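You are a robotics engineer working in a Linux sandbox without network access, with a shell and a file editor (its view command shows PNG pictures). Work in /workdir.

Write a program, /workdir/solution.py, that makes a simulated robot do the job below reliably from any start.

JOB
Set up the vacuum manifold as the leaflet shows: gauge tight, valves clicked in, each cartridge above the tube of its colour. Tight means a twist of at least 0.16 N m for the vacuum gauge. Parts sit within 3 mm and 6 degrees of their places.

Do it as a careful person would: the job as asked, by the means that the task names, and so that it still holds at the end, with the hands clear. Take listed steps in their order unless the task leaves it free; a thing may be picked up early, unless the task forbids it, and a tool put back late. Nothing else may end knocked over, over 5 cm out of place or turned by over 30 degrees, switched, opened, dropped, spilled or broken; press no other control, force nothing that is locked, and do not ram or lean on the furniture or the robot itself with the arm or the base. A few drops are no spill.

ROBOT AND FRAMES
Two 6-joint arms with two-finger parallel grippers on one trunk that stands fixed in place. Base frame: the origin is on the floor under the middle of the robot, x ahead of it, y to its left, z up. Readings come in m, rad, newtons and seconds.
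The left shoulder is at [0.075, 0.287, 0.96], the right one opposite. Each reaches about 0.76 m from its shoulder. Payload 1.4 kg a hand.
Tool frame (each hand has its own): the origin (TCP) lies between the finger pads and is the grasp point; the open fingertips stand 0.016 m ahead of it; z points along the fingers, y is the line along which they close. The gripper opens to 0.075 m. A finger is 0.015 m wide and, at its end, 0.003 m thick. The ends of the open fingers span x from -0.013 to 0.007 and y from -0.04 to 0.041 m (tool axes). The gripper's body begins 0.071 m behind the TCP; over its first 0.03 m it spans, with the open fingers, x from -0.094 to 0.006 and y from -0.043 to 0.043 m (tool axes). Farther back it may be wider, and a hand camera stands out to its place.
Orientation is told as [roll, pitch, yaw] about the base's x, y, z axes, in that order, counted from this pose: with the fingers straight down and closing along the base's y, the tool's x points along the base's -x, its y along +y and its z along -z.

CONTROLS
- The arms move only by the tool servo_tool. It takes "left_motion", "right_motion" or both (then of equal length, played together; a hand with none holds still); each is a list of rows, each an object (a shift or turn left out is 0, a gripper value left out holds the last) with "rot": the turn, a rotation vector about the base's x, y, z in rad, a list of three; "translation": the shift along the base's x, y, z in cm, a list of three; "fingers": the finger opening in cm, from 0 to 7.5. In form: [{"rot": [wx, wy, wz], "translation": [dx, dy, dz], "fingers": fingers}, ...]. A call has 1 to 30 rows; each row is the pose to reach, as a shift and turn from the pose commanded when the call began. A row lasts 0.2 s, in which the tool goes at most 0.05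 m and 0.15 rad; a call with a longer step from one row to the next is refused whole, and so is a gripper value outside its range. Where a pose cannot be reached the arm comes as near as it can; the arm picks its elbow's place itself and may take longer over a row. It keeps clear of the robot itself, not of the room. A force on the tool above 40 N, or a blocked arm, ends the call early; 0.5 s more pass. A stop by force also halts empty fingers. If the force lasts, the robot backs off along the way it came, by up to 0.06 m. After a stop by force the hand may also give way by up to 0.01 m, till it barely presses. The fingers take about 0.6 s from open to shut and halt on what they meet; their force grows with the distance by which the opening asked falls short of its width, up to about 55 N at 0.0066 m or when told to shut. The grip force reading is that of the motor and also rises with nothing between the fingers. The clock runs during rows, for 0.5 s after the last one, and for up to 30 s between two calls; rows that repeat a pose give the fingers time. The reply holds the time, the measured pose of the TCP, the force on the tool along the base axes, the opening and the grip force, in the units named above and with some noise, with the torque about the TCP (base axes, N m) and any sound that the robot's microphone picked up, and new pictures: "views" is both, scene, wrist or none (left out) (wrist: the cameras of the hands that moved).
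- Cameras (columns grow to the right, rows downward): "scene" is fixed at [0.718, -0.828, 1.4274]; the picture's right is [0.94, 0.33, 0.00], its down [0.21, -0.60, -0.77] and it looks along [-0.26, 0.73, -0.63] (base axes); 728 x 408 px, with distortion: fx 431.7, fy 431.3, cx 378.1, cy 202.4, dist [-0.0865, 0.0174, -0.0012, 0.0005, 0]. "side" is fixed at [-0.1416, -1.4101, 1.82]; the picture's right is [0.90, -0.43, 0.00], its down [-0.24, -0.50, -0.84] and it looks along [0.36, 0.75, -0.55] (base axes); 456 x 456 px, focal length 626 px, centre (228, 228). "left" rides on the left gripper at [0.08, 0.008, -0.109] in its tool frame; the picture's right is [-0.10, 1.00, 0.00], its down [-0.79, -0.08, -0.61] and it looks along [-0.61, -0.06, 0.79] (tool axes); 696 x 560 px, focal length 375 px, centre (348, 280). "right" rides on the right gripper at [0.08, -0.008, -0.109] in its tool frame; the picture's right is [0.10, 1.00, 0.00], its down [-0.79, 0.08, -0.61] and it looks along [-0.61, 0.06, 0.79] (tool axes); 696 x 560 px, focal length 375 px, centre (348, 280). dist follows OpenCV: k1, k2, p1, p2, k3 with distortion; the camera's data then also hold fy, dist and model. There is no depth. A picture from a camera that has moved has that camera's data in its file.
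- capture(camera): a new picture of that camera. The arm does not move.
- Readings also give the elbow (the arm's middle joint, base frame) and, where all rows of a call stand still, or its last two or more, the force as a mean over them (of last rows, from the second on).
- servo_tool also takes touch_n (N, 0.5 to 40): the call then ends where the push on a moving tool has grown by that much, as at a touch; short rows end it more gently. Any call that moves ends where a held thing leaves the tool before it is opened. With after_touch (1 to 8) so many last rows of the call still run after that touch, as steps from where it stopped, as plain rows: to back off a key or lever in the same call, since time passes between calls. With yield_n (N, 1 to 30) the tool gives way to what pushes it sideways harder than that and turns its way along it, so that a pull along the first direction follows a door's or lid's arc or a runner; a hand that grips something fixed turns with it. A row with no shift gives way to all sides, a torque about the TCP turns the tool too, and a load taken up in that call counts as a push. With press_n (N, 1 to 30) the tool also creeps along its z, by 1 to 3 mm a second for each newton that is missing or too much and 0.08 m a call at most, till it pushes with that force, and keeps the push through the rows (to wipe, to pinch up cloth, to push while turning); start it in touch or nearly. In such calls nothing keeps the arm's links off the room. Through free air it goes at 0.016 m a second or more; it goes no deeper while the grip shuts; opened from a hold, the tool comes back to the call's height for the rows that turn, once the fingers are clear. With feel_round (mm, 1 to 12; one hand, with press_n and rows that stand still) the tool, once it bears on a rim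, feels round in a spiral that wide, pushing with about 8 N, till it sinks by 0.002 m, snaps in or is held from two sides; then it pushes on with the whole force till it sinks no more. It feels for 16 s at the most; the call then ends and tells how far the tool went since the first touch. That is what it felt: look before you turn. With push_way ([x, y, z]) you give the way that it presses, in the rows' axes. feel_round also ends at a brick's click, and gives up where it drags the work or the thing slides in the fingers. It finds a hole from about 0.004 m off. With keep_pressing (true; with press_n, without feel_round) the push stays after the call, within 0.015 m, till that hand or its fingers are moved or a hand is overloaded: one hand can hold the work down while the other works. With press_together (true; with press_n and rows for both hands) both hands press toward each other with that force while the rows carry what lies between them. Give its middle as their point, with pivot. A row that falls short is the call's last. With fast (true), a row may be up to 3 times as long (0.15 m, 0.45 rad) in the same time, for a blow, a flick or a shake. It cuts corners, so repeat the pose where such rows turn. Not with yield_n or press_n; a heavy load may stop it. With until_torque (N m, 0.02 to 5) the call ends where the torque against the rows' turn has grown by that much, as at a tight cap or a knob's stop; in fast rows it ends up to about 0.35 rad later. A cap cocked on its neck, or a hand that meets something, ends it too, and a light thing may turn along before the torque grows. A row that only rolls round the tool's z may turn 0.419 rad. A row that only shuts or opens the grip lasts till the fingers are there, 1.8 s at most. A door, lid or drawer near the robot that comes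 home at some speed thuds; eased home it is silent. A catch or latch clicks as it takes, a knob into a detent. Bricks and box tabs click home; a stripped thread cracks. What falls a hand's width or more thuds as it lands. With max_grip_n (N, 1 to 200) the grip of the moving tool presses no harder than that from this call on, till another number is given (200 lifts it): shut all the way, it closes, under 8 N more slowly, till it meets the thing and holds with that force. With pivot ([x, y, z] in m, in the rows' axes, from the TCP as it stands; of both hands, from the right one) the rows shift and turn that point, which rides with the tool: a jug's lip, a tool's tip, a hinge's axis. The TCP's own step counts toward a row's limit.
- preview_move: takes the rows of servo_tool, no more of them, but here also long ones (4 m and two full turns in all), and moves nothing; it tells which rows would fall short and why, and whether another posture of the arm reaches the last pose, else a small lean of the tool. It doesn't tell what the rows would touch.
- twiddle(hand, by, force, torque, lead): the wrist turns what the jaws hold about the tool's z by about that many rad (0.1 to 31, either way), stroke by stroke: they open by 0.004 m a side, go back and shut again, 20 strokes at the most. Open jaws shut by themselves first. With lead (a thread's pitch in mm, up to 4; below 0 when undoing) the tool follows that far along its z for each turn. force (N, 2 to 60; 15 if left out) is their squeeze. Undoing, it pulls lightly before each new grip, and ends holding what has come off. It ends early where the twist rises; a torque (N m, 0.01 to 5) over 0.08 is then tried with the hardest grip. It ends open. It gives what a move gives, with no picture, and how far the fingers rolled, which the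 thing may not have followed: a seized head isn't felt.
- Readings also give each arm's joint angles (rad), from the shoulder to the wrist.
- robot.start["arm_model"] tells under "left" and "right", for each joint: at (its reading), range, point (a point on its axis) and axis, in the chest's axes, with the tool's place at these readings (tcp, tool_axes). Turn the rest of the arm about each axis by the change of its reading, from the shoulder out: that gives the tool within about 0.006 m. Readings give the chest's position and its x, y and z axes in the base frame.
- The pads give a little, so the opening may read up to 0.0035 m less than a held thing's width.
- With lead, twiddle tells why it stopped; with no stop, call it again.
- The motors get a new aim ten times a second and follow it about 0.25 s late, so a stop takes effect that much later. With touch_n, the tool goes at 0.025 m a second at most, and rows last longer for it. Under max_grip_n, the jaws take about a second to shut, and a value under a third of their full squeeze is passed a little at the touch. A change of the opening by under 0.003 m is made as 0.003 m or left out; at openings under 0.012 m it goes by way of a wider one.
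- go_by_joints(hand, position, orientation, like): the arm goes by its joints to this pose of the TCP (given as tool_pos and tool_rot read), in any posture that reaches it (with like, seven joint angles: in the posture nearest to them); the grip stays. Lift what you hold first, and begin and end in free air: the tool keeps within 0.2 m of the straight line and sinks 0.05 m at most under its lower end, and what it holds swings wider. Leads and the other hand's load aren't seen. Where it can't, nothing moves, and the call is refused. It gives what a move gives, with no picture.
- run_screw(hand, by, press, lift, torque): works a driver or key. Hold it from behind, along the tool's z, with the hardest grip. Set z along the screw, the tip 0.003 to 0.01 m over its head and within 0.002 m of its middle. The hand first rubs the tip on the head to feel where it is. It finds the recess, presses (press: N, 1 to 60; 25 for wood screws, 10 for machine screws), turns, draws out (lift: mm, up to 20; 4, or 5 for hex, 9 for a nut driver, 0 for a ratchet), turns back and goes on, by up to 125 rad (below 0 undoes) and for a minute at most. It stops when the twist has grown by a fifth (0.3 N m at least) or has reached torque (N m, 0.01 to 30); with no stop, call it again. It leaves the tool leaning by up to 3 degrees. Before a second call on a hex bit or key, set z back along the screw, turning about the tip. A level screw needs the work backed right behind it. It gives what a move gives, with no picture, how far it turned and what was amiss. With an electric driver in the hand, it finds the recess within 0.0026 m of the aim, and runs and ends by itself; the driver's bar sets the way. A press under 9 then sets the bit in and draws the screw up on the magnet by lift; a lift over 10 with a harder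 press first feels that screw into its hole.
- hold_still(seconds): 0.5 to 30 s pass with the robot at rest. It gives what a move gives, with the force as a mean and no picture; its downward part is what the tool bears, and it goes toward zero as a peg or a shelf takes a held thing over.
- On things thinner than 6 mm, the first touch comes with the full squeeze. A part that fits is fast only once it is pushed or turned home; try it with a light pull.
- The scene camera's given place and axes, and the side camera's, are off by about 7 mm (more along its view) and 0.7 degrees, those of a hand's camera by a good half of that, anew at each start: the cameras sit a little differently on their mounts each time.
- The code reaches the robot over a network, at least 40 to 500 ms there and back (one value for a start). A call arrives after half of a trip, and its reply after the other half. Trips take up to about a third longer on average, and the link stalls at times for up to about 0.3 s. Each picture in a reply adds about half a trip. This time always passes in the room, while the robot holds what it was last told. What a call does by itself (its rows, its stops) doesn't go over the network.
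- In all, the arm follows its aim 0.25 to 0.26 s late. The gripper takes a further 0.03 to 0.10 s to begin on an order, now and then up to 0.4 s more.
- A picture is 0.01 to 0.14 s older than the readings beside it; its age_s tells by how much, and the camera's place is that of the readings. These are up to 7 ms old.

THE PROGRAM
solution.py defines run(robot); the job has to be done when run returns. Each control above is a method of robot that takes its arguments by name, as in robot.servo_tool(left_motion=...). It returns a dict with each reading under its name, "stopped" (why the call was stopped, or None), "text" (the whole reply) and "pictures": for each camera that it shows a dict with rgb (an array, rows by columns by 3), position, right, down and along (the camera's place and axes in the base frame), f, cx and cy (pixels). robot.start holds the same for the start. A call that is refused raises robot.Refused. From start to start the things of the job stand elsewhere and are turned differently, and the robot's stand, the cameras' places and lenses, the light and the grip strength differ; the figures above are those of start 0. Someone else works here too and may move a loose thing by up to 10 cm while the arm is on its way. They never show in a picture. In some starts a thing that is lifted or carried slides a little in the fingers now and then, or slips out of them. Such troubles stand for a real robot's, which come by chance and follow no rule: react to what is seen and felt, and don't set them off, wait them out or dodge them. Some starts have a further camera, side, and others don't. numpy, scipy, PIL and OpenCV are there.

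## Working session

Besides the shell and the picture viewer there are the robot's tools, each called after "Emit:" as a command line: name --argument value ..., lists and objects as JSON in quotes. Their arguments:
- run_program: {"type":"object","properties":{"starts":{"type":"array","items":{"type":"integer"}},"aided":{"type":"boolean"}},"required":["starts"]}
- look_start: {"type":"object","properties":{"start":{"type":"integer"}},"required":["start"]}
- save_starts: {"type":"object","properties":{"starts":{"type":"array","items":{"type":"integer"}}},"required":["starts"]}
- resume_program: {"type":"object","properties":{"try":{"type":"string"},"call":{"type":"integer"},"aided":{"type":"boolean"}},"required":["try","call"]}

Start 0 reads:
t: 0.0
left_tool_pos: [0.2621, 0.0784, 0.9946]
left_tool_rot: [0.002, -0.004, -0.005]
left_ft_force: [0.8, 0.0, -0.2]
left_wrist_torque: [0.01, 0.0, 0.0]
left_finger_gap: 0.075
left_grasp_force: 0.1
left_joint angles: [0.735, 0.227, 0.0, 1.513, 1.401, 1.574, 0.731]
left_elbow: [0.119, 0.2471, 1.217]
right_tool_pos: [0.225, -0.5027, 0.9929]
right_tool_rot: [-0.012, 0.002, -0.007]
right_ft_force: [0.5, 0.0, -0.5]
right_wrist_torque: [-0.03, 0.01, -0.01]
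right_finger_gap: 0.075
right_grasp_force: 0.1
right_joint angles: [-0.764, 0.068, 0.0, 1.705, 1.361, 1.581, -0.757]
right_elbow: [0.0869, -0.3258, 1.223]
chest position: [-0.0001, -0.0001, 0.9599]
chest axes: [[1.0, 0.0, 0.0], [0.0, 1.0, 0.0], [0.0, 0.0, 1.0]]
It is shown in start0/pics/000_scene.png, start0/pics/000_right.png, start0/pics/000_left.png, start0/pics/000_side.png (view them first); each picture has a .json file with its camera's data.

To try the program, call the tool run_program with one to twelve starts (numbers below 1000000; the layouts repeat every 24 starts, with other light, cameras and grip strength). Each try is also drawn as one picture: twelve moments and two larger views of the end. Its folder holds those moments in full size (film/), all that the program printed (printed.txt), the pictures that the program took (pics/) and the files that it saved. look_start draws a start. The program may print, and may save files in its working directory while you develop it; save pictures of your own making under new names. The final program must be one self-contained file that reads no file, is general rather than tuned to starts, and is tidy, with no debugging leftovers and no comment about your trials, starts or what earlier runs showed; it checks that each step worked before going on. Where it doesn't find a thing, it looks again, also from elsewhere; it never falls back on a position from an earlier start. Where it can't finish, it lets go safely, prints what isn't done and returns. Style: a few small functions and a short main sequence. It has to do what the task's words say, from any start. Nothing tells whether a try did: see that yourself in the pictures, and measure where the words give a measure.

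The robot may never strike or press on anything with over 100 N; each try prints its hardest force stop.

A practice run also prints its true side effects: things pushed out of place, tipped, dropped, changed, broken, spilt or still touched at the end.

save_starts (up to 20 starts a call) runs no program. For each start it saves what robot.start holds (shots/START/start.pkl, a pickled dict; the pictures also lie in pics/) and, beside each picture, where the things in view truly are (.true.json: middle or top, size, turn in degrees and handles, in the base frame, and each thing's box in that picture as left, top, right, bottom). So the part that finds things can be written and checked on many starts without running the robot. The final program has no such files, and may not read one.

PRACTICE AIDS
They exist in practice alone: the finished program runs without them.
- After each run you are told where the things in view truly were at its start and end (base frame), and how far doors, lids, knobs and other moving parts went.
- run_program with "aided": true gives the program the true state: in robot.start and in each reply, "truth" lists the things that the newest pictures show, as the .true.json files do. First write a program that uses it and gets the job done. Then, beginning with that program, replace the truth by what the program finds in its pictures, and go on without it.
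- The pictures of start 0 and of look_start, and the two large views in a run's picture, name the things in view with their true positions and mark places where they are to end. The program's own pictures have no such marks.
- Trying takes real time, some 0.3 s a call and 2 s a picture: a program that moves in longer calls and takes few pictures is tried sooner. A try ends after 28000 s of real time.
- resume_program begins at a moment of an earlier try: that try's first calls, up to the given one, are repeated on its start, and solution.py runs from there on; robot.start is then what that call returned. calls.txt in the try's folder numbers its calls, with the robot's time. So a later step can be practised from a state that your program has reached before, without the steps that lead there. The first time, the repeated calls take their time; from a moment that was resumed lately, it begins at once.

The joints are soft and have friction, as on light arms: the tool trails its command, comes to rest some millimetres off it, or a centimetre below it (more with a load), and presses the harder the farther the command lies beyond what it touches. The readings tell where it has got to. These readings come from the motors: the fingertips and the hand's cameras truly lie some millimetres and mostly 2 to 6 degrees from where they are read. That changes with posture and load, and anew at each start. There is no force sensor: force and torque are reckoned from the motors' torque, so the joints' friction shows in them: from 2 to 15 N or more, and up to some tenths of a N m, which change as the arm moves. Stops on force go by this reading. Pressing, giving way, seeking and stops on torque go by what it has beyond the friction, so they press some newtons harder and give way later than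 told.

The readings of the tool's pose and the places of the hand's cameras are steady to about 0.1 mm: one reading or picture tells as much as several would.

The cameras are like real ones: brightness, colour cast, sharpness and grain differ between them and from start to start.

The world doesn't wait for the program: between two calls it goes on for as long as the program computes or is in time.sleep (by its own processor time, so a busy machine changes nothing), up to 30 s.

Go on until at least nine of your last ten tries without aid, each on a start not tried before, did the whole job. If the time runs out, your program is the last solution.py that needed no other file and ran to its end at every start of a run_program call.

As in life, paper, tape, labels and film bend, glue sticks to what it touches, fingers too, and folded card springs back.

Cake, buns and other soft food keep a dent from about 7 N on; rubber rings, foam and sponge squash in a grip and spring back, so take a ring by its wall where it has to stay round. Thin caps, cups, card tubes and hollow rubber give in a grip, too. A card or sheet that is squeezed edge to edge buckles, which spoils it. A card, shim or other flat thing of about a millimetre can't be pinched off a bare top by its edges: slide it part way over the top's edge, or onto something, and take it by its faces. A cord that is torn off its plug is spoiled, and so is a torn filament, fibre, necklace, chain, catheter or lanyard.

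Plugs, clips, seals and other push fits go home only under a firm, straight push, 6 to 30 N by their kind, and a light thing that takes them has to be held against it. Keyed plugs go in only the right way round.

```bash
cd /workdir; ls -laR . | head -60; for f in start0/pics/*.json; do echo $f; cat $f; echo; done; nproc; free -g; python3 -c "import cv2,scipy,numpy;print(cv2.__version__,scipy.__version__,numpy.__version__)"
```

```text
.:
total 16
drwxr-xr-x  4 agent agent 4096 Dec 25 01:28 .
drwxr-xr-x 22 root  root  4096 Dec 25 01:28 ..
drwxr-xr-x  2 agent agent 4096 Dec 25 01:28 pics
drwxr-xr-x  3 agent agent 4096 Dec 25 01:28 start0

./pics:
total 8
drwxr-xr-x 2 agent agent 4096 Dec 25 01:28 .
drwxr-xr-x 4 agent agent 4096 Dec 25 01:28 ..

./start0:
total 12
drwxr-xr-x 3 agent agent 4096 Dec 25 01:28 .
drwxr-xr-x 4 agent agent 4096 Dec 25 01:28 ..
drwxr-xr-x 2 agent agent 4096 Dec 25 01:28 pics

./start0/pics:
total 1712
drwxr-xr-x 2 agent agent   4096 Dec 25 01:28 .
drwxr-xr-x 3 agent agent   4096 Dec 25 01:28 ..
-rw-r--r-- 1 agent agent    198 Jan  1  1970 000_left.json
-rw-r--r-- 1 agent agent 475378 Jan  1  1970 000_left.png
-rw-r--r-- 1 agent agent    199 Jan  1  1970 000_right.json
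-rw-r--r-- 1 agent agent 431837 Jan  1  1970 000_right.png
-rw-r--r-- 1 agent agent    273 Jan  1  1970 000_scene.json
-rw-r--r-- 1 agent agent 446825 Jan  1  1970 000_scene.png
-rw-r--r-- 1 agent agent    195 Jan  1  1970 000_side.json
-rw-r--r-- 1 agent agent 363005 Jan  1  1970 000_side.png
start0/pics/000_left.json
{"position": [0.1821, 0.0861, 1.1031], "right": [0.102, 0.9948, 0.0026], "down": [0.7853, -0.0822, 0.6136], "along": [0.6105, -0.0605, -0.7897], "f": 375.4, "cx": 348.0, "cy": 280.0, "age_s": 0.044}
start0/pics/000_right.json
{"position": [0.145, -0.5092, 1.1023], "right": [-0.0902, 0.9959, -0.0116], "down": [0.7894, 0.0786, 0.6088], "along": [0.6072, 0.0458, -0.7932], "f": 375.4, "cx": 348.0, "cy": 280.0, "age_s": 0.019}
start0/pics/000_scene.json
{"position": [0.718, -0.828, 1.4274], "right": [0.9422, 0.3349, 0.0], "down": [0.212, -0.5966, -0.774], "along": [-0.2592, 0.7293, -0.6331], "f": 431.7, "cx": 378.1, "cy": 202.4, "fy": 431.3, "dist": [-0.0865, 0.0174, -0.0012, 0.0005, 0], "model": "radial", "age_s": 0.038}
start0/pics/000_side.json
{"position": [-0.1416, -1.4101, 1.82], "right": [0.9016, -0.4325, 0.0], "down": [-0.2379, -0.4959, -0.8351], "along": [0.3612, 0.753, -0.55], "f": 626.4, "cx": 228.0, "cy": 228.0, "age_s": 0.036}
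2
               total        used        free      shared  buff/cache   available
Mem:               3           0           3           0           0           3
Swap:              0           0           0
4.12.0 1.16.1 2.3.5
```

View /workdir/start0/pics/000_scene.png

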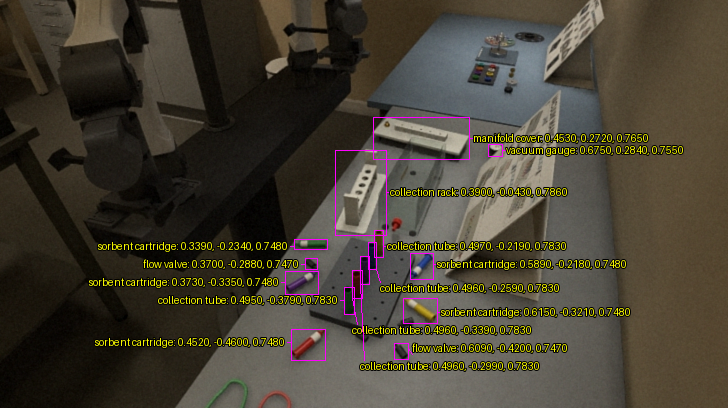

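View /workdir/start0/pics/000_right.png

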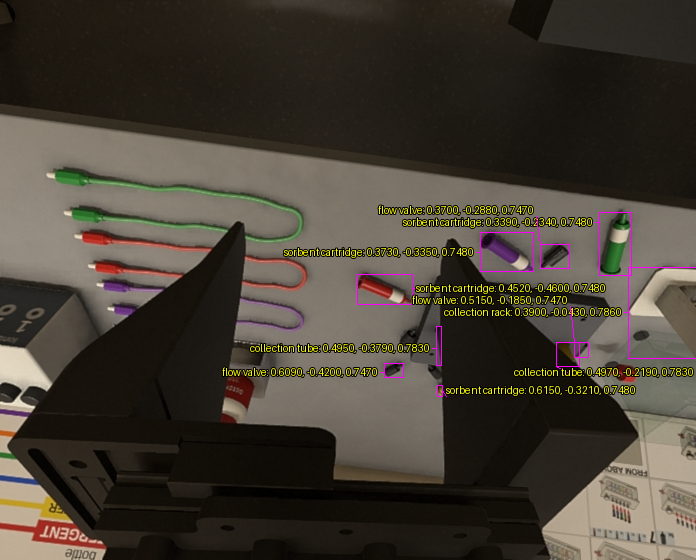

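View /workdir/start0/pics/000_left.png

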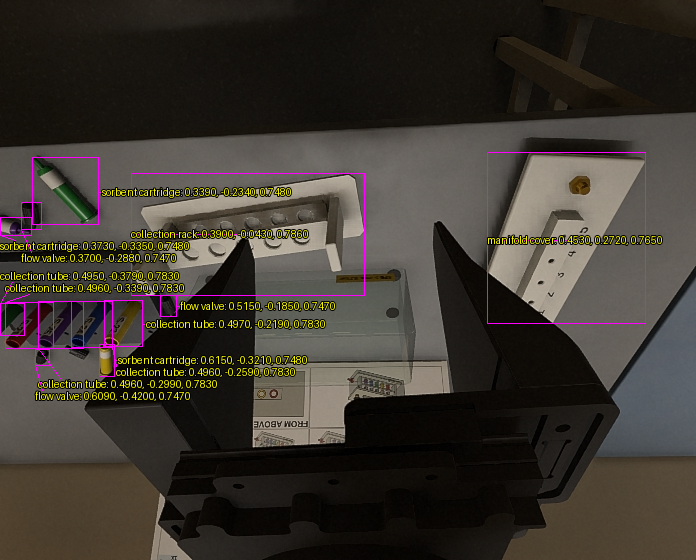

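View /workdir/start0/pics/000_side.png

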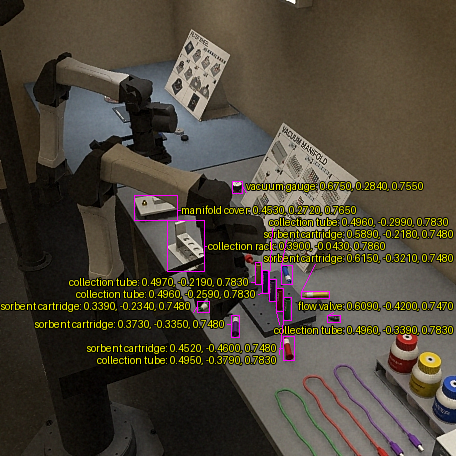

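Emit:
save_starts --starts '[0,1,2,3,4,5,6,7,8,9,10,11]'

```text
shots/0: start.pkl, pics/000_scene.true.json, pics/000_right.true.json, pics/000_left.true.json, pics/000_side.true.json
shots/1: start.pkl, pics/000_scene.true.json, pics/000_right.true.json, pics/000_left.true.json, pics/000_side.true.json
shots/2: start.pkl, pics/000_scene.true.json, pics/000_right.true.json, pics/000_left.true.json, pics/000_side.true.json
shots/3: start.pkl, pics/000_scene.true.json, pics/000_right.true.json, pics/000_left.true.json, pics/000_side.true.json
shots/4: start.pkl, pics/000_scene.true.json, pics/000_right.true.json, pics/000_left.true.json, pics/000_side.true.json
shots/5: start.pkl, pics/000_scene.true.json, pics/000_right.true.json, pics/000_left.true.json, pics/000_side.true.json
shots/6: start.pkl, pics/000_scene.true.json, pics/000_right.true.json, pics/000_left.true.json, pics/000_side.true.json
shots/7: start.pkl, pics/000_scene.true.json, pics/000_right.true.json, pics/000_left.true.json, pics/000_side.true.json
shots/8: start.pkl, pics/000_scene.true.json, pics/000_right.true.json, pics/000_left.true.json, pics/000_side.true.json
shots/9: start.pkl, pics/000_scene.true.json, pics/000_right.true.json, pics/000_left.true.json, pics/000_side.true.json
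shots/10: start.pkl, pics/000_scene.true.json, pics/000_right.true.json, pics/000_left.true.json, pics/000_side.true.json
shots/11: start.pkl, pics/000_scene.true.json, pics/000_right.true.json, pics/000_left.true.json, pics/000_side.true.json
```

Emit:
look_start --start 1

```text
t: 0.0
left_tool_pos: [0.2685, 0.0519, 0.9949]
left_tool_rot: [0.0, -0.005, -0.003]
left_ft_force: [-0.5, 0.6, 0.2]
left_wrist_torque: [-0.04, -0.01, 0.0]
left_finger_gap: 0.0751
left_grasp_force: 0.0
left_joint angles: [0.778, 0.316, 0.0, 1.396, 1.424, 1.574, 0.775]
left_elbow: [0.1329, 0.228, 1.2111]
right_tool_pos: [0.2369, -0.4894, 1.0224]
right_tool_rot: [-0.017, 0.004, -0.007]
right_ft_force: [0.0, -0.1, 0.1]
right_wrist_torque: [-0.01, -0.01, 0.01]
right_finger_gap: 0.0751
right_grasp_force: 0.0
right_joint angles: [-0.702, 0.075, 0.0, 1.58, 1.478, 1.585, -0.695]
right_elbow: [0.09, -0.326, 1.2229]
chest position: [0.0001, 0.0, 0.96]
chest axes: [[1.0, 0.0, 0.0], [0.0, 1.0, 0.0], [0.0, 0.0, 1.0]]
pictures: runs/002_start1/pics/000_scene.png, runs/002_start1/pics/000_right.png, runs/002_start1/pics/000_left.png, runs/002_start1/pics/000_side.png
```

Emit:
save_starts --starts '[12,13,14,15,16,17,18,19,20,21,22,23]'

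```text
shots/12: start.pkl, pics/000_scene.true.json, pics/000_right.true.json, pics/000_left.true.json, pics/000_side.true.json
shots/13: start.pkl, pics/000_scene.true.json, pics/000_right.true.json, pics/000_left.true.json, pics/000_side.true.json
shots/14: start.pkl, pics/000_scene.true.json, pics/000_right.true.json, pics/000_left.true.json, pics/000_side.true.json
shots/15: start.pkl, pics/000_scene.true.json, pics/000_right.true.json, pics/000_left.true.json, pics/000_side.true.json
shots/16: start.pkl, pics/000_scene.true.json, pics/000_right.true.json, pics/000_left.true.json, pics/000_side.true.json
shots/17: start.pkl, pics/000_scene.true.json, pics/000_right.true.json, pics/000_left.true.json, pics/000_side.true.json
shots/18: start.pkl, pics/000_scene.true.json, pics/000_right.true.json, pics/000_left.true.json, pics/000_side.true.json
shots/19: start.pkl, pics/000_scene.true.json, pics/000_right.true.json, pics/000_left.true.json, pics/000_side.true.json
shots/20: start.pkl, pics/000_scene.true.json, pics/000_right.true.json, pics/000_left.true.json, pics/000_side.true.json
shots/21: start.pkl, pics/000_scene.true.json, pics/000_right.true.json, pics/000_left.true.json, pics/000_side.true.json
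shots/22: start.pkl, pics/000_scene.true.json, pics/000_right.true.json, pics/000_left.true.json, pics/000_side.true.json
shots/23: start.pkl, pics/000_scene.true.json, pics/000_right.true.json, pics/000_left.true.json, pics/000_side.true.json
```

```bash
cd /workdir; ls shots/0 shots/0/pics; cat shots/0/pics/000_scene.true.json; echo; python3 -c "
import pickle
d=pickle.load(open('shots/0/start.pkl','rb'))
for k,v in d.items():
    if k!='pictures': print(k,':',v)
print({k:{kk:(vv if kk!='rgb' else vv.shape) for kk,vv in v.items()} for k,v in d['pictures'].items()})
"
```

```text
shots/0:
pics
start.pkl

shots/0/pics:
000_left.json
000_left.png
000_left.true.json
000_right.json
000_right.png
000_right.true.json
000_scene.json
000_scene.png
000_scene.true.json
000_side.json
000_side.png
000_side.true.json
{"time_s": 0.0, "things": [{"name": "collection rack", "centre": [0.39, -0.043, 0.786], "size": [0.241, 0.076, 0.092], "yaw": -83.0, "tilt": 0, "foot_top_z": [0.74, 0.832], "box": [335, 150, 386, 235]}, {"name": "manifold cover", "centre": [0.453, 0.272, 0.765], "size": [0.27, 0.105, 0.051], "yaw": 175.0, "tilt": 0, "foot_top_z": [0.74, 0.791], "box": [373, 117, 469, 159]}, {"name": "collection tube", "centre": [0.496, -0.339, 0.783], "size": [0.016, 0.016, 0.078], "yaw": -90.0, "tilt": 0, "foot_top_z": [0.744, 0.822], "box": [352, 270, 362, 298]}, {"name": "sorbent cartridge", "centre": [0.452, -0.46, 0.748], "size": [0.02, 0.02, 0.073], "yaw": -20.0, "tilt": 88, "foot_top_z": [0.734, 0.762], "box": [291, 329, 325, 360]}, {"name": "collection tube", "centre": [0.497, -0.219, 0.783], "size": [0.016, 0.016, 0.078], "yaw": -90.0, "tilt": 0, "foot_top_z": [0.744, 0.822], "box": [374, 230, 383, 257]}, {"name": "sorbent cartridge", "centre": [0.615, -0.321, 0.748], "size":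 [0.02, 0.02, 0.073], "yaw": 68.0, "tilt": 88, "foot_top_z": [0.734, 0.762], "box": [403, 298, 437, 323]}, {"name": "collection tube", "centre": [0.495, -0.379, 0.783], "size": [0.016, 0.016, 0.078], "yaw": -90.0, "tilt": 0, "foot_top_z": [0.744, 0.822], "box": [344, 287, 354, 314]}, {"name": "sorbent cartridge", "centre": [0.339, -0.234, 0.748], "size": [0.02, 0.02, 0.073], "yaw": 109.0, "tilt": 88, "foot_top_z": [0.734, 0.762], "box": [294, 239, 327, 249]}, {"name": "collection tube", "centre": [0.496, -0.259, 0.783], "size": [0.016, 0.016, 0.078], "yaw": -90.0, "tilt": 0, "foot_top_z": [0.744, 0.822], "box": [368, 242, 376, 269]}, {"name": "sorbent cartridge", "centre": [0.589, -0.218, 0.748], "size": [0.02, 0.02, 0.073], "yaw": 165.0, "tilt": 88, "foot_top_z": [0.733, 0.764], "box": [410, 253, 433, 279]}, {"name": "collection tube", "centre": [0.496, -0.299, 0.783], "size": [0.016, 0.016, 0.078], "yaw": -90.0, "tilt": 0, "foot_top_z": [0.744, 0.822], "box": [360, 256, 369, 284]}, {"name": "sorbent cartridge", "centre": [0.373, -0.335, 0.748], "size": [0.02, 0.02, 0.073], "yaw": -28.0, "tilt": 87, "foot_top_z": [0.737, 0.76], "box": [285, 271, 318, 294]}, {"name": "vacuum gauge", "centre": [0.675, 0.284, 0.755], "size": [0.036, 0.036, 0.03], "yaw": 133.0, "tilt": 0, "foot_top_z": [0.74, 0.77], "box": [488, 144, 502, 156]}, {"name": "flow valve", "centre": [0.609, -0.42, 0.747], "size": [0.014, 0.014, 0.031], "yaw": 141.0, "tilt": 90, "foot_top_z": [0.74, 0.754], "box": [394, 343, 408, 359]}, {"name": "flow valve", "centre": [0.37, -0.288, 0.747], "size": [0.014, 0.014, 0.031], "yaw": -24.0, "tilt": 90, "foot_top_z": [0.74, 0.754], "box": [305, 258, 317, 269]}, {"name": "flow valve", "centre": [0.515, -0.185, 0.747], "size": [0.014, 0.014, 0.031], "yaw": -1.0, "tilt":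 90, "foot_top_z": [0.74, 0.754]}]}
stopped : None
text : t: 0.0
left_tool_pos: [0.2621, 0.0784, 0.9946]
left_tool_rot: [0.002, -0.004, -0.005]
left_ft_force: [0.8, 0.0, -0.2]
left_wrist_torque: [0.01, 0.0, 0.0]
left_finger_gap: 0.075
left_grasp_force: 0.1
left_joint angles: [0.735, 0.227, 0.0, 1.513, 1.401, 1.574, 0.731]
left_elbow: [0.119, 0.2471, 1.217]
right_tool_pos: [0.225, -0.5027, 0.9929]
right_tool_rot: [-0.012, 0.002, -0.007]
right_ft_force: [0.5, 0.0, -0.5]
right_wrist_torque: [-0.03, 0.01, -0.01]
right_finger_gap: 0.075
right_grasp_force: 0.1
right_joint angles: [-0.764, 0.068, 0.0, 1.705, 1.361, 1.581, -0.757]
right_elbow: [0.0869, -0.3258, 1.223]
chest position: [-0.0001, -0.0001, 0.9599]
chest axes: [[1.0, 0.0, 0.0], [0.0, 1.0, 0.0], [0.0, 0.0, 1.0]]
t : 0.0
left_tool_pos : [0.2621, 0.0784, 0.9946]
left_tool_rot : [0.002, -0.004, -0.005]
left_ft_force : [0.8, 0.0, -0.2]
left_wrist_torque : [0.01, 0.0, 0.0]
left_finger_gap : 0.075
left_grasp_force : 0.1
left_joint angles : [0.735, 0.227, 0.0, 1.513, 1.401, 1.574, 0.731]
left_elbow : [0.119, 0.2471, 1.217]
right_tool_pos : [0.225, -0.5027, 0.9929]
right_tool_rot : [-0.012, 0.002, -0.007]
right_ft_force : [0.5, 0.0, -0.5]
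right_wrist_torque : [-0.03, 0.01, -0.01]
right_finger_gap : 0.075
right_grasp_force : 0.1
right_joint angles : [-0.764, 0.068, 0.0, 1.705, 1.361, 1.581, -0.757]
right_elbow : [0.0869, -0.3258, 1.223]
chest position : [-0.0001, -0.0001, 0.9599]
chest axes : [[1.0, 0.0, 0.0], [0.0, 1.0, 0.0], [0.0, 0.0, 1.0]]
arm_model : {'left': {'at': [0.73548, 0.22724, 0.0, 1.5125, 1.40098, 1.57411, 0.73094], 'range': [[-2.58309, 3.01942], [-1.53589, 2.05949], [0.0, 0.0], [0.03491, 3.05433], [-1.53589, 1.53589], [0.03491, 3.10669], [-2.05949, 2.05949]], 'point': [[0.06, 0.3, -0.0409], [0.0748, 0.2866, 0.0], [0.0748, 0.2866, 0.0], [0.1189, 0.2467, 0.2572], [0.3055, 0.0778, 0.2752], [0.3348, 0.0513, 0.2012], [0.3056, 0.0779, 0.1659]], 'axis': [[0.0, 0.0, -1.0], [0.671, 0.7415, 0.0], [0.0, 0.0, 0.0], [0.671, 0.7415, 0.0], [0.671, 0.7415, 0.0], [0.7415, -0.671, 0.0008], [-0.0028, -0.0019, 1.0]], 'slides': [False, False, False, False, False, False, False], 'tcp': [0.262, 0.0783, 0.0347], 'tool_axes': [[-1.0, 0.0045, -0.0028], [0.0045, 1.0, 0.0019], [0.0028, 0.0019, -1.0]]}, 'right': {'at': [-0.76498, 0.06772, 0.0, 1.70501, 1.36188, 1.58127, -0.7573], 'range': [[-2.58309, 3.01942], [-1.53589, 2.05949], [0.0, 0.0], [0.03491, 3.05433], [-1.53589, 1.53589], [0.03491, 3.10669], [-2.05949, 2.05949]], 'point': [[0.06, -0.3, -0.0409], [0.0744, -0.3138, 0.0], [0.0744, -0.3138, 0.0], [0.0873, -0.3262, 0.2634], [0.2692, -0.5007, 0.273], [0.298, -0.5285, 0.1993], [0.2694, -0.5016, 0.1637]], 'axis': [[0.0, 0.0, 1.0], [0.6925, 0.7214, 0.0], [0.0, 0.0, 0.0], [0.6925, 0.7214, 0.0], [0.6925, 0.7214, 0.0], [-0.7214, 0.6925, -0.0071], [-0.0022, -0.0124, -0.9999]], 'slides': [False, False, False, False, False, False, False], 'tcp': [0.2252, -0.5028, 0.0328], 'tool_axes': [[-1.0, 0.0076, 0.0021], [0.0076, 0.9999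, -0.0125], [-0.0022, -0.0124, -0.9999]]}}
{'scene': {'position': array([ 0.718 , -0.828 ,  1.4274]), 'right': array([0.9422, 0.3349, 0.    ]), 'down': array([ 0.212 , -0.5966, -0.774 ]), 'along': array([-0.2592,  0.7293, -0.6331]), 'f': 431.7, 'cx': 378.1, 'cy': 202.4, 'fy': 431.3, 'dist': array([-0.0865,  0.0174, -0.0012,  0.0005,  0.    ]), 'model': 'radial', 'age_s': 0.038, 'rgb': (408, 728, 3)}, 'right': {'position': array([ 0.145 , -0.5092,  1.1023]), 'right': array([-0.0902,  0.9959, -0.0116]), 'down': array([0.7894, 0.0786, 0.6088]), 'along': array([ 0.6072,  0.0458, -0.7932]), 'f': 375.4, 'cx': 348.0, 'cy': 280.0, 'age_s': 0.019, 'rgb': (560, 696, 3)}, 'left': {'position': array([0.1821, 0.0861, 1.1031]), 'right': array([0.102 , 0.9948, 0.0026]), 'down': array([ 0.7853, -0.0822,  0.6136]), 'along': array([ 0.6105, -0.0605, -0.7897]), 'f': 375.4, 'cx': 348.0, 'cy': 280.0, 'age_s': 0.044, 'rgb': (560, 696, 3)}, 'side': {'position': array([-0.1416, -1.4101,  1.82  ]), 'right': array([ 0.9016, -0.4325,  0.    ]), 'down': array([-0.2379, -0.4959, -0.8351]), 'along': array([ 0.3612,  0.753 , -0.55  ]), 'f': 626.4, 'cx': 228.0, 'cy': 228.0, 'age_s': 0.036, 'rgb': (456, 456, 3)}}
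```

View /workdir/runs/002_start1/pics/000_scene.png

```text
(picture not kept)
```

```bash
cd /workdir; mkdir -p dev v; cat > dev/mont.py <<'E'
import cv2,numpy as np,sys
def mont(ims,cols,w=None):
    if w: ims=[cv2.resize(i,(w,int(i.shape[0]*w/i.shape[1])),interpolation=cv2.INTER_AREA if w<i.shape[1] else cv2.INTER_CUBIC) for i in ims]
    H=max(i.shape[0] for i in ims);W=max(i.shape[1] for i in ims)
    rows=(len(ims)+cols-1)//cols
    o=np.zeros((rows*H,cols*W,3),np.uint8)
    for k,i in enumerate(ims):
        o[k//cols*H:k//cols*H+i.shape[0],k%cols*W:k%cols*W+i.shape[1]]=i
    return o
if __name__=='__main__':
    out=sys.argv[1];cols=int(sys.argv[2]);w=int(sys.argv[3])
    ims=[]
    for f in sys.argv[4:]:
        i=cv2.imread(f); 
        if i is None: continue
        cv2.putText(i,'/'.join(f.split('/')[-3:])[-30:],(3,14),0,0.5,(0,255,255),1); ims.append(i)
    cv2.imwrite(out,mont(ims,cols,w or None))
E
python3 dev/mont.py v/a.png 3 640 $(for i in $(seq 0 11); do echo shots/$i/pics/000_scene.png; done)
python3 dev/mont.py v/b.png 3 640 $(for i in $(seq 12 23); do echo shots/$i/pics/000_scene.png; done)
python3 - <<'E'
import json,glob,pickle
for s in range(24):
    T={}
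    for f in glob.glob(f'shots/{s}/pics/*.true.json'):
        for t in json.load(open(f))['things']:
            T[(t['name'],tuple(t['centre']))]=t
    d=pickle.load(open(f'shots/{s}/start.pkl','rb'))
    print('==',s,d['left_tool_pos'],d['right_tool_pos'],list(d['pictures']),d['pictures']['scene']['position'],d['pictures']['scene']['rgb'].shape,d['pictures']['left']['rgb'].shape,d['pictures']['left']['f'])
    names={}
    for k in sorted(T): names.setdefault(k[0],[]).append((*k[1],T[k]['yaw']))
    for n,v in names.items(): print('  ',n,len(v),v[:1] if 'tube' in n else v if s<3 or len(v)==1 else '')
E
```

```text
== 0 [0.2621, 0.0784, 0.9946] [0.225, -0.5027, 0.9929] ['scene', 'right', 'left', 'side'] [ 0.718  -0.828   1.4274] (408, 728, 3) (560, 696, 3) 375.4
   collection rack 1 [(0.39, -0.043, 0.786, -83.0)]
   collection tube 5 [(0.495, -0.379, 0.783, -90.0)]
   flow valve 3 [(0.37, -0.288, 0.747, -24.0), (0.515, -0.185, 0.747, -1.0), (0.609, -0.42, 0.747, 141.0)]
   manifold cover 1 [(0.453, 0.272, 0.765, 175.0)]
   sorbent cartridge 5 [(0.339, -0.234, 0.748, 109.0), (0.373, -0.335, 0.748, -28.0), (0.452, -0.46, 0.748, -20.0), (0.589, -0.218, 0.748, 165.0), (0.615, -0.321, 0.748, 68.0)]
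   vacuum gauge 1 [(0.675, 0.284, 0.755, 133.0)]
== 1 [0.2685, 0.0519, 0.9949] [0.2369, -0.4894, 1.0224] ['scene', 'right', 'left', 'side'] [0.5886 0.9221 1.825 ] (408, 728, 3) (560, 696, 3) 375.4
   collection rack 1 [(0.326, 0.049, 0.786, -83.0)]
   collection tube 5 [(0.445, -0.38, 0.783, -90.0)]
   flow valve 3 [(0.324, -0.257, 0.747, 0.0), (0.34, -0.459, 0.747, -138.0), (0.47, -0.436, 0.747, -118.0)]
   manifold cover 1 [(0.531, 0.324, 0.765, -78.0)]
   sorbent cartridge 5 [(0.333, -0.296, 0.748, 92.0), (0.337, -0.193, 0.748, 149.0), (0.341, -0.399, 0.748, -180.0), (0.385, -0.432, 0.748, -74.0), (0.539, -0.252, 0.748, 155.0)]
   vacuum gauge 1 [(0.309, 0.282, 0.755, 52.0)]
== 2 [0.2481, 0.1102, 1.0196] [0.2535, -0.4737, 1.0199] ['scene', 'right', 'left', 'side'] [ 0.6139 -0.6871  1.528 ] (408, 728, 3) (560, 696, 3) 375.4
   collection rack 1 [(0.343, 0.085, 0.786, -86.0)]
   collection tube 5 [(0.414, -0.177, 0.783, -73.0)]
   flow valve 3 [(0.272, 0.069, 0.747, -76.0), (0.336, -0.093, 0.747, -133.0), (0.583, -0.184, 0.747, -127.0)]
   manifold cover 1 [(0.495, 0.45, 0.765, -152.0)]
   sorbent cartridge 5 [(0.266, -0.027, 0.748, 2.0), (0.527, -0.372, 0.748, 151.0), (0.565, -0.336, 0.748, -150.0), (0.576, -0.104, 0.748, -170.0), (0.585, 0.049, 0.748, 58.0)]
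   vacuum gauge 1 [(0.365, 0.283, 0.755, 142.0)]
== 3 [0.3138, 0.1156, 0.9949] [0.2522, -0.4754, 0.9934] ['scene', 'right', 'left', 'side'] [ 0.1727 -0.5691  1.668 ] (408, 728, 3) (560, 696, 3) 375.4
   collection rack 1 [(0.396, 0.06, 0.786, -85.0)]
   collection tube 5 [(0.524, -0.336, 0.783, -92.0)]
   flow valve 3 
   manifold cover 1 [(0.504, 0.416, 0.765, -170.0)]
   sorbent cartridge 5 
   vacuum gauge 1 [(0.611, 0.156, 0.755, 85.0)]
== 4 [0.3114, 0.1162, 0.9953] [0.2674, -0.4528, 0.9916] ['scene', 'right', 'left', 'side'] [ 0.6785 -0.8213  1.8826] (408, 728, 3) (560, 696, 3) 375.4
   collection rack 1 [(0.355, 0.193, 0.786, 98.0)]
   collection tube 5 [(0.495, -0.28, 0.783, -90.0)]
   flow valve 3 
   manifold cover 1 [(0.497, 0.42, 0.765, 171.0)]
   sorbent cartridge 5 
   vacuum gauge 1 [(0.563, 0.279, 0.755, 29.0)]
== 5 [0.2666, 0.0626, 0.9947] [0.2406, -0.4878, 0.9944] ['scene', 'right', 'left', 'side'] [0.2662 0.5693 1.6728] (408, 728, 3) (560, 696, 3) 375.4
   collection rack 1 [(0.424, 0.077, 0.786, -84.0)]
   collection tube 5 [(0.545, -0.38, 0.783, -90.0)]
   flow valve 3 
   manifold cover 1 [(0.588, 0.303, 0.765, -75.0)]
   sorbent cartridge 5 
   vacuum gauge 1 [(0.462, 0.271, 0.755, -162.0)]
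== 6 [0.2822, 0.178, 0.9943] [0.2911, -0.4193, 0.9935] ['scene', 'right', 'left', 'side'] [ 0.1981 -0.4486  1.7304] (408, 728, 3) (560, 696, 3) 375.4
   collection rack 1 [(0.394, 0.174, 0.786, -85.0)]
   collection tube 5 [(0.515, -0.232, 0.783, -92.0)]
   flow valve 3 
   manifold cover 1 [(0.566, 0.463, 0.765, -109.0)]
   sorbent cartridge 5 
   vacuum gauge 1 [(0.36, 0.415, 0.755, 56.0)]
== 7 [0.2939, 0.1567, 0.9948] [0.2752, -0.445, 1.0157] ['scene', 'right', 'left', 'side'] [ 0.4519 -0.8005  1.4153] (408, 728, 3) (560, 696, 3) 375.4
   collection rack 1 [(0.448, 0.135, 0.786, -89.0)]
   collection tube 5 [(0.545, -0.28, 0.783, -90.0)]
   flow valve 3 
   manifold cover 1 [(0.567, 0.406, 0.765, -30.0)]
   sorbent cartridge 5 
   vacuum gauge 1 [(0.369, 0.29, 0.755, 19.0)]
== 8 [0.3047, 0.1354, 0.9949] [0.2501, -0.4774, 0.9938] ['scene', 'right', 'left', 'side'] [ 0.8271 -0.6962  1.4412] (408, 728, 3) (560, 696, 3) 375.4
   collection rack 1 [(0.361, 0.065, 0.786, -89.0)]
   collection tube 5 [(0.495, -0.33, 0.783, -90.0)]
   flow valve 3 
   manifold cover 1 [(0.422, 0.364, 0.765, -62.0)]
   sorbent cartridge 5 
   vacuum gauge 1 [(0.623, 0.152, 0.755, 38.0)]
== 9 [0.2696, 0.0455, 0.9951] [0.3138, -0.2396, 0.9947] ['scene', 'right', 'left', 'side'] [0.6214 0.6297 1.5529] (408, 728, 3) (560, 696, 3) 375.4
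   collection rack 1 [(0.341, 0.036, 0.786, -89.0)]
   collection tube 5 [(0.445, -0.38, 0.783, -90.0)]
   flow valve 3 
   manifold cover 1 [(0.476, 0.345, 0.765, -173.0)]
   sorbent cartridge 5 
   vacuum gauge 1 [(0.549, 0.22, 0.755, 179.0)]
== 10 [0.3004, 0.144, 1.0195] [0.2671, -0.4549, 1.0246] ['scene', 'right', 'left', 'side'] [ 0.8268 -0.4458  1.6821] (408, 728, 3) (560, 696, 3) 375.4
   collection rack 1 [(0.381, 0.114, 0.786, -96.0)]
   collection tube 5 [(0.495, -0.28, 0.783, -90.0)]
   flow valve 3 
   manifold cover 1 [(0.537, 0.405, 0.765, -93.0)]
   sorbent cartridge 5 
   vacuum gauge 1 [(0.397, 0.381, 0.755, -71.0)]
== 11 [0.2726, 0.0, 0.9958] [0.1957, -0.5223, 0.9942] ['scene', 'right', 'left', 'side'] [ 0.7376 -0.7645  1.4971] (408, 728, 3) (560, 696, 3) 375.4
   collection rack 1 [(0.381, -0.063, 0.786, 79.0)]
   collection tube 5 [(0.495, -0.43, 0.783, -90.0)]
   flow valve 3 
   manifold cover 1 [(0.573, 0.255, 0.765, -97.0)]
   sorbent cartridge 5 
   vacuum gauge 1 [(0.357, 0.129, 0.755, 99.0)]
== 12 [0.2606, 0.0833, 0.9947] [0.2326, -0.4932, 0.9925] ['scene', 'right', 'left', 'side'] [ 0.5465 -0.9438  1.8537] (408, 728, 3) (560, 696, 3) 375.4
   collection rack 1 [(0.365, -0.015, 0.786, -88.0)]
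   collection tube 5 [(0.495, -0.38, 0.783, -90.0)]
   flow valve 3 
   manifold cover 1 [(0.58, 0.331, 0.765, 167.0)]
   sorbent cartridge 5 
   vacuum gauge 1 [(0.473, 0.196, 0.755, -73.0)]
== 13 [0.318, 0.2335, 0.995] [0.2839, -0.4314, 0.9929] ['scene', 'right', 'left', 'side'] [ 0.7049 -0.4383  1.6861] (408, 728, 3) (560, 696, 3) 375.4
   collection rack 1 [(0.327, 0.188, 0.786, -80.0)]
   collection tube 5 [(0.463, -0.111, 0.783, -82.0)]
   flow valve 3 
   manifold cover 1 [(0.506, 0.41, 0.765, -110.0)]
   sorbent cartridge 5 
   vacuum gauge 1 [(0.355, 0.365, 0.755, 32.0)]
== 14 [0.2686, 0.052, 0.995] [0.2137, -0.504, 1.0257] ['scene', 'right', 'left', 'side'] [ 0.6551 -1.244   1.5618] (408, 728, 3) (560, 696, 3) 375.4
   collection rack 1 [(0.359, -0.059, 0.786, -89.0)]
   collection tube 5 [(0.503, -0.445, 0.783, -91.0)]
   flow valve 3 
   manifold cover 1 [(0.461, 0.172, 0.765, 8.0)]
   sorbent cartridge 5 
   vacuum gauge 1 [(0.407, 0.318, 0.755, 99.0)]
== 15 [0.3005, 0.147, 0.9944] [0.2785, -0.4404, 0.9916] ['scene', 'right', 'left', 'side'] [ 0.7722 -1.0606  2.2097] (408, 728, 3) (560, 696, 3) 375.4
   collection rack 1 [(0.343, 0.138, 0.786, -86.0)]
   collection tube 5 [(0.445, -0.28, 0.783, -90.0)]
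   flow valve 3 
   manifold cover 1 [(0.522, 0.43, 0.765, 23.0)]
   sorbent cartridge 5 
   vacuum gauge 1 [(0.337, 0.451, 0.755, 118.0)]
== 16 [0.2729, 0.0221, 0.9955] [0.1898, -0.521, 1.0313] ['scene', 'right', 'left', 'side'] [ 0.3981 -0.7487  1.6424] (408, 728, 3) (560, 696, 3) 375.4
   collection rack 1 [(0.312, 0.008, 0.786, 88.0)]
   collection tube 5 [(0.445, -0.43, 0.783, -90.0)]
   flow valve 3 
   manifold cover 1 [(0.525, 0.255, 0.765, 83.0)]
   sorbent cartridge 5 
   vacuum gauge 1 [(0.393, 0.169, 0.755, 6.0)]
== 17 [0.2719, 0.0345, 0.9936] [0.3069, -0.3005, 0.9945] ['scene', 'right', 'left', 'side'] [0.6117 0.5939 1.6359] (408, 728, 3) (560, 696, 3) 375.4
   collection rack 1 [(0.378, 0.009, 0.786, -78.0)]
   collection tube 5 [(0.495, -0.38, 0.783, -90.0)]
   flow valve 3 
   manifold cover 1 [(0.429, 0.299, 0.765, -116.0)]
   sorbent cartridge 5 
   vacuum gauge 1 [(0.604, 0.07, 0.755, 39.0)]
== 18 [0.262, 0.0806, 0.9947] [0.2493, -0.4797, 0.9932] ['scene', 'right', 'left', 'side'] [0.5223 0.6573 1.7052] (408, 728, 3) (560, 696, 3) 375.4
   collection rack 1 [(0.333, 0.11, 0.786, 84.0)]
   collection tube 5 [(0.445, -0.33, 0.783, -90.0)]
   flow valve 3 
   manifold cover 1 [(0.477, 0.41, 0.765, 57.0)]
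   sorbent cartridge 5 
   vacuum gauge 1 [(0.588, 0.165, 0.755, 146.0)]
== 19 [0.3008, 0.1428, 1.0232] [0.2685, -0.4554, 0.9931] ['scene', 'right', 'left', 'side'] [ 0.8423 -0.5086  1.6197] (408, 728, 3) (560, 696, 3) 375.4
   collection rack 1 [(0.365, 0.086, 0.786, -87.0)]
   collection tube 5 [(0.443, -0.316, 0.783, -107.0)]
   flow valve 3 
   manifold cover 1 [(0.562, 0.429, 0.765, -88.0)]
   sorbent cartridge 5 
   vacuum gauge 1 [(0.443, 0.443, 0.755, 51.0)]
== 20 [0.2643, 0.0714, 1.0243] [0.2228, -0.5006, 0.9945] ['scene', 'right', 'left', 'side'] [ 0.7238 -0.7557  1.5423] (408, 728, 3) (560, 696, 3) 375.4
   collection rack 1 [(0.377, 0.041, 0.786, 82.0)]
   collection tube 5 [(0.501, -0.397, 0.783, -91.0)]
   flow valve 3 
   manifold cover 1 [(0.703, 0.329, 0.765, -156.0)]
   sorbent cartridge 5 
   vacuum gauge 1 [(0.633, 0.153, 0.755, -110.0)]
== 21 [0.3104, 0.123, 0.9946] [0.256, -0.472, 0.9939] ['scene', 'right', 'left', 'side'] [0.3664 0.7029 1.6345] (408, 728, 3) (560, 696, 3) 375.4
   collection rack 1 [(0.425, 0.019, 0.786, -84.0)]
   collection tube 5 [(0.545, -0.33, 0.783, -90.0)]
   flow valve 3 
   manifold cover 1 [(0.631, 0.394, 0.765, -151.0)]
   sorbent cartridge 5 
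   vacuum gauge 1 [(0.523, 0.225, 0.755, -70.0)]
== 22 [0.2932, 0.4168, 0.9918] [0.2242, -0.5051, 0.994] ['scene', 'right', 'left', 'side'] [ 0.2884 -0.6623  1.6758] (408, 728, 3) (560, 696, 3) 375.4
   collection rack 1 [(0.435, 0.036, 0.786, -92.0)]
   collection tube 5 [(0.55, -0.382, 0.783, -90.0)]
   flow valve 3 
   manifold cover 1 [(0.627, 0.315, 0.765, -79.0)]
   sorbent cartridge 5 
   vacuum gauge 1 [(0.467, 0.203, 0.755, 122.0)]
== 23 [0.2643, 0.0725, 0.9948] [0.245, -0.4827, 0.9961] ['scene', 'right', 'left', 'side'] [ 0.5604 -0.8238  1.4044] (408, 728, 3) (560, 696, 3) 375.4
   collection rack 1 [(0.389, 0.068, 0.786, -90.0)]
   collection tube 5 [(0.495, -0.33, 0.783, -90.0)]
   flow valve 3 
   manifold cover 1 [(0.531, 0.414, 0.765, -98.0)]
   sorbent cartridge 5 
   vacuum gauge 1 [(0.375, 0.378, 0.755, 149.0)]
```

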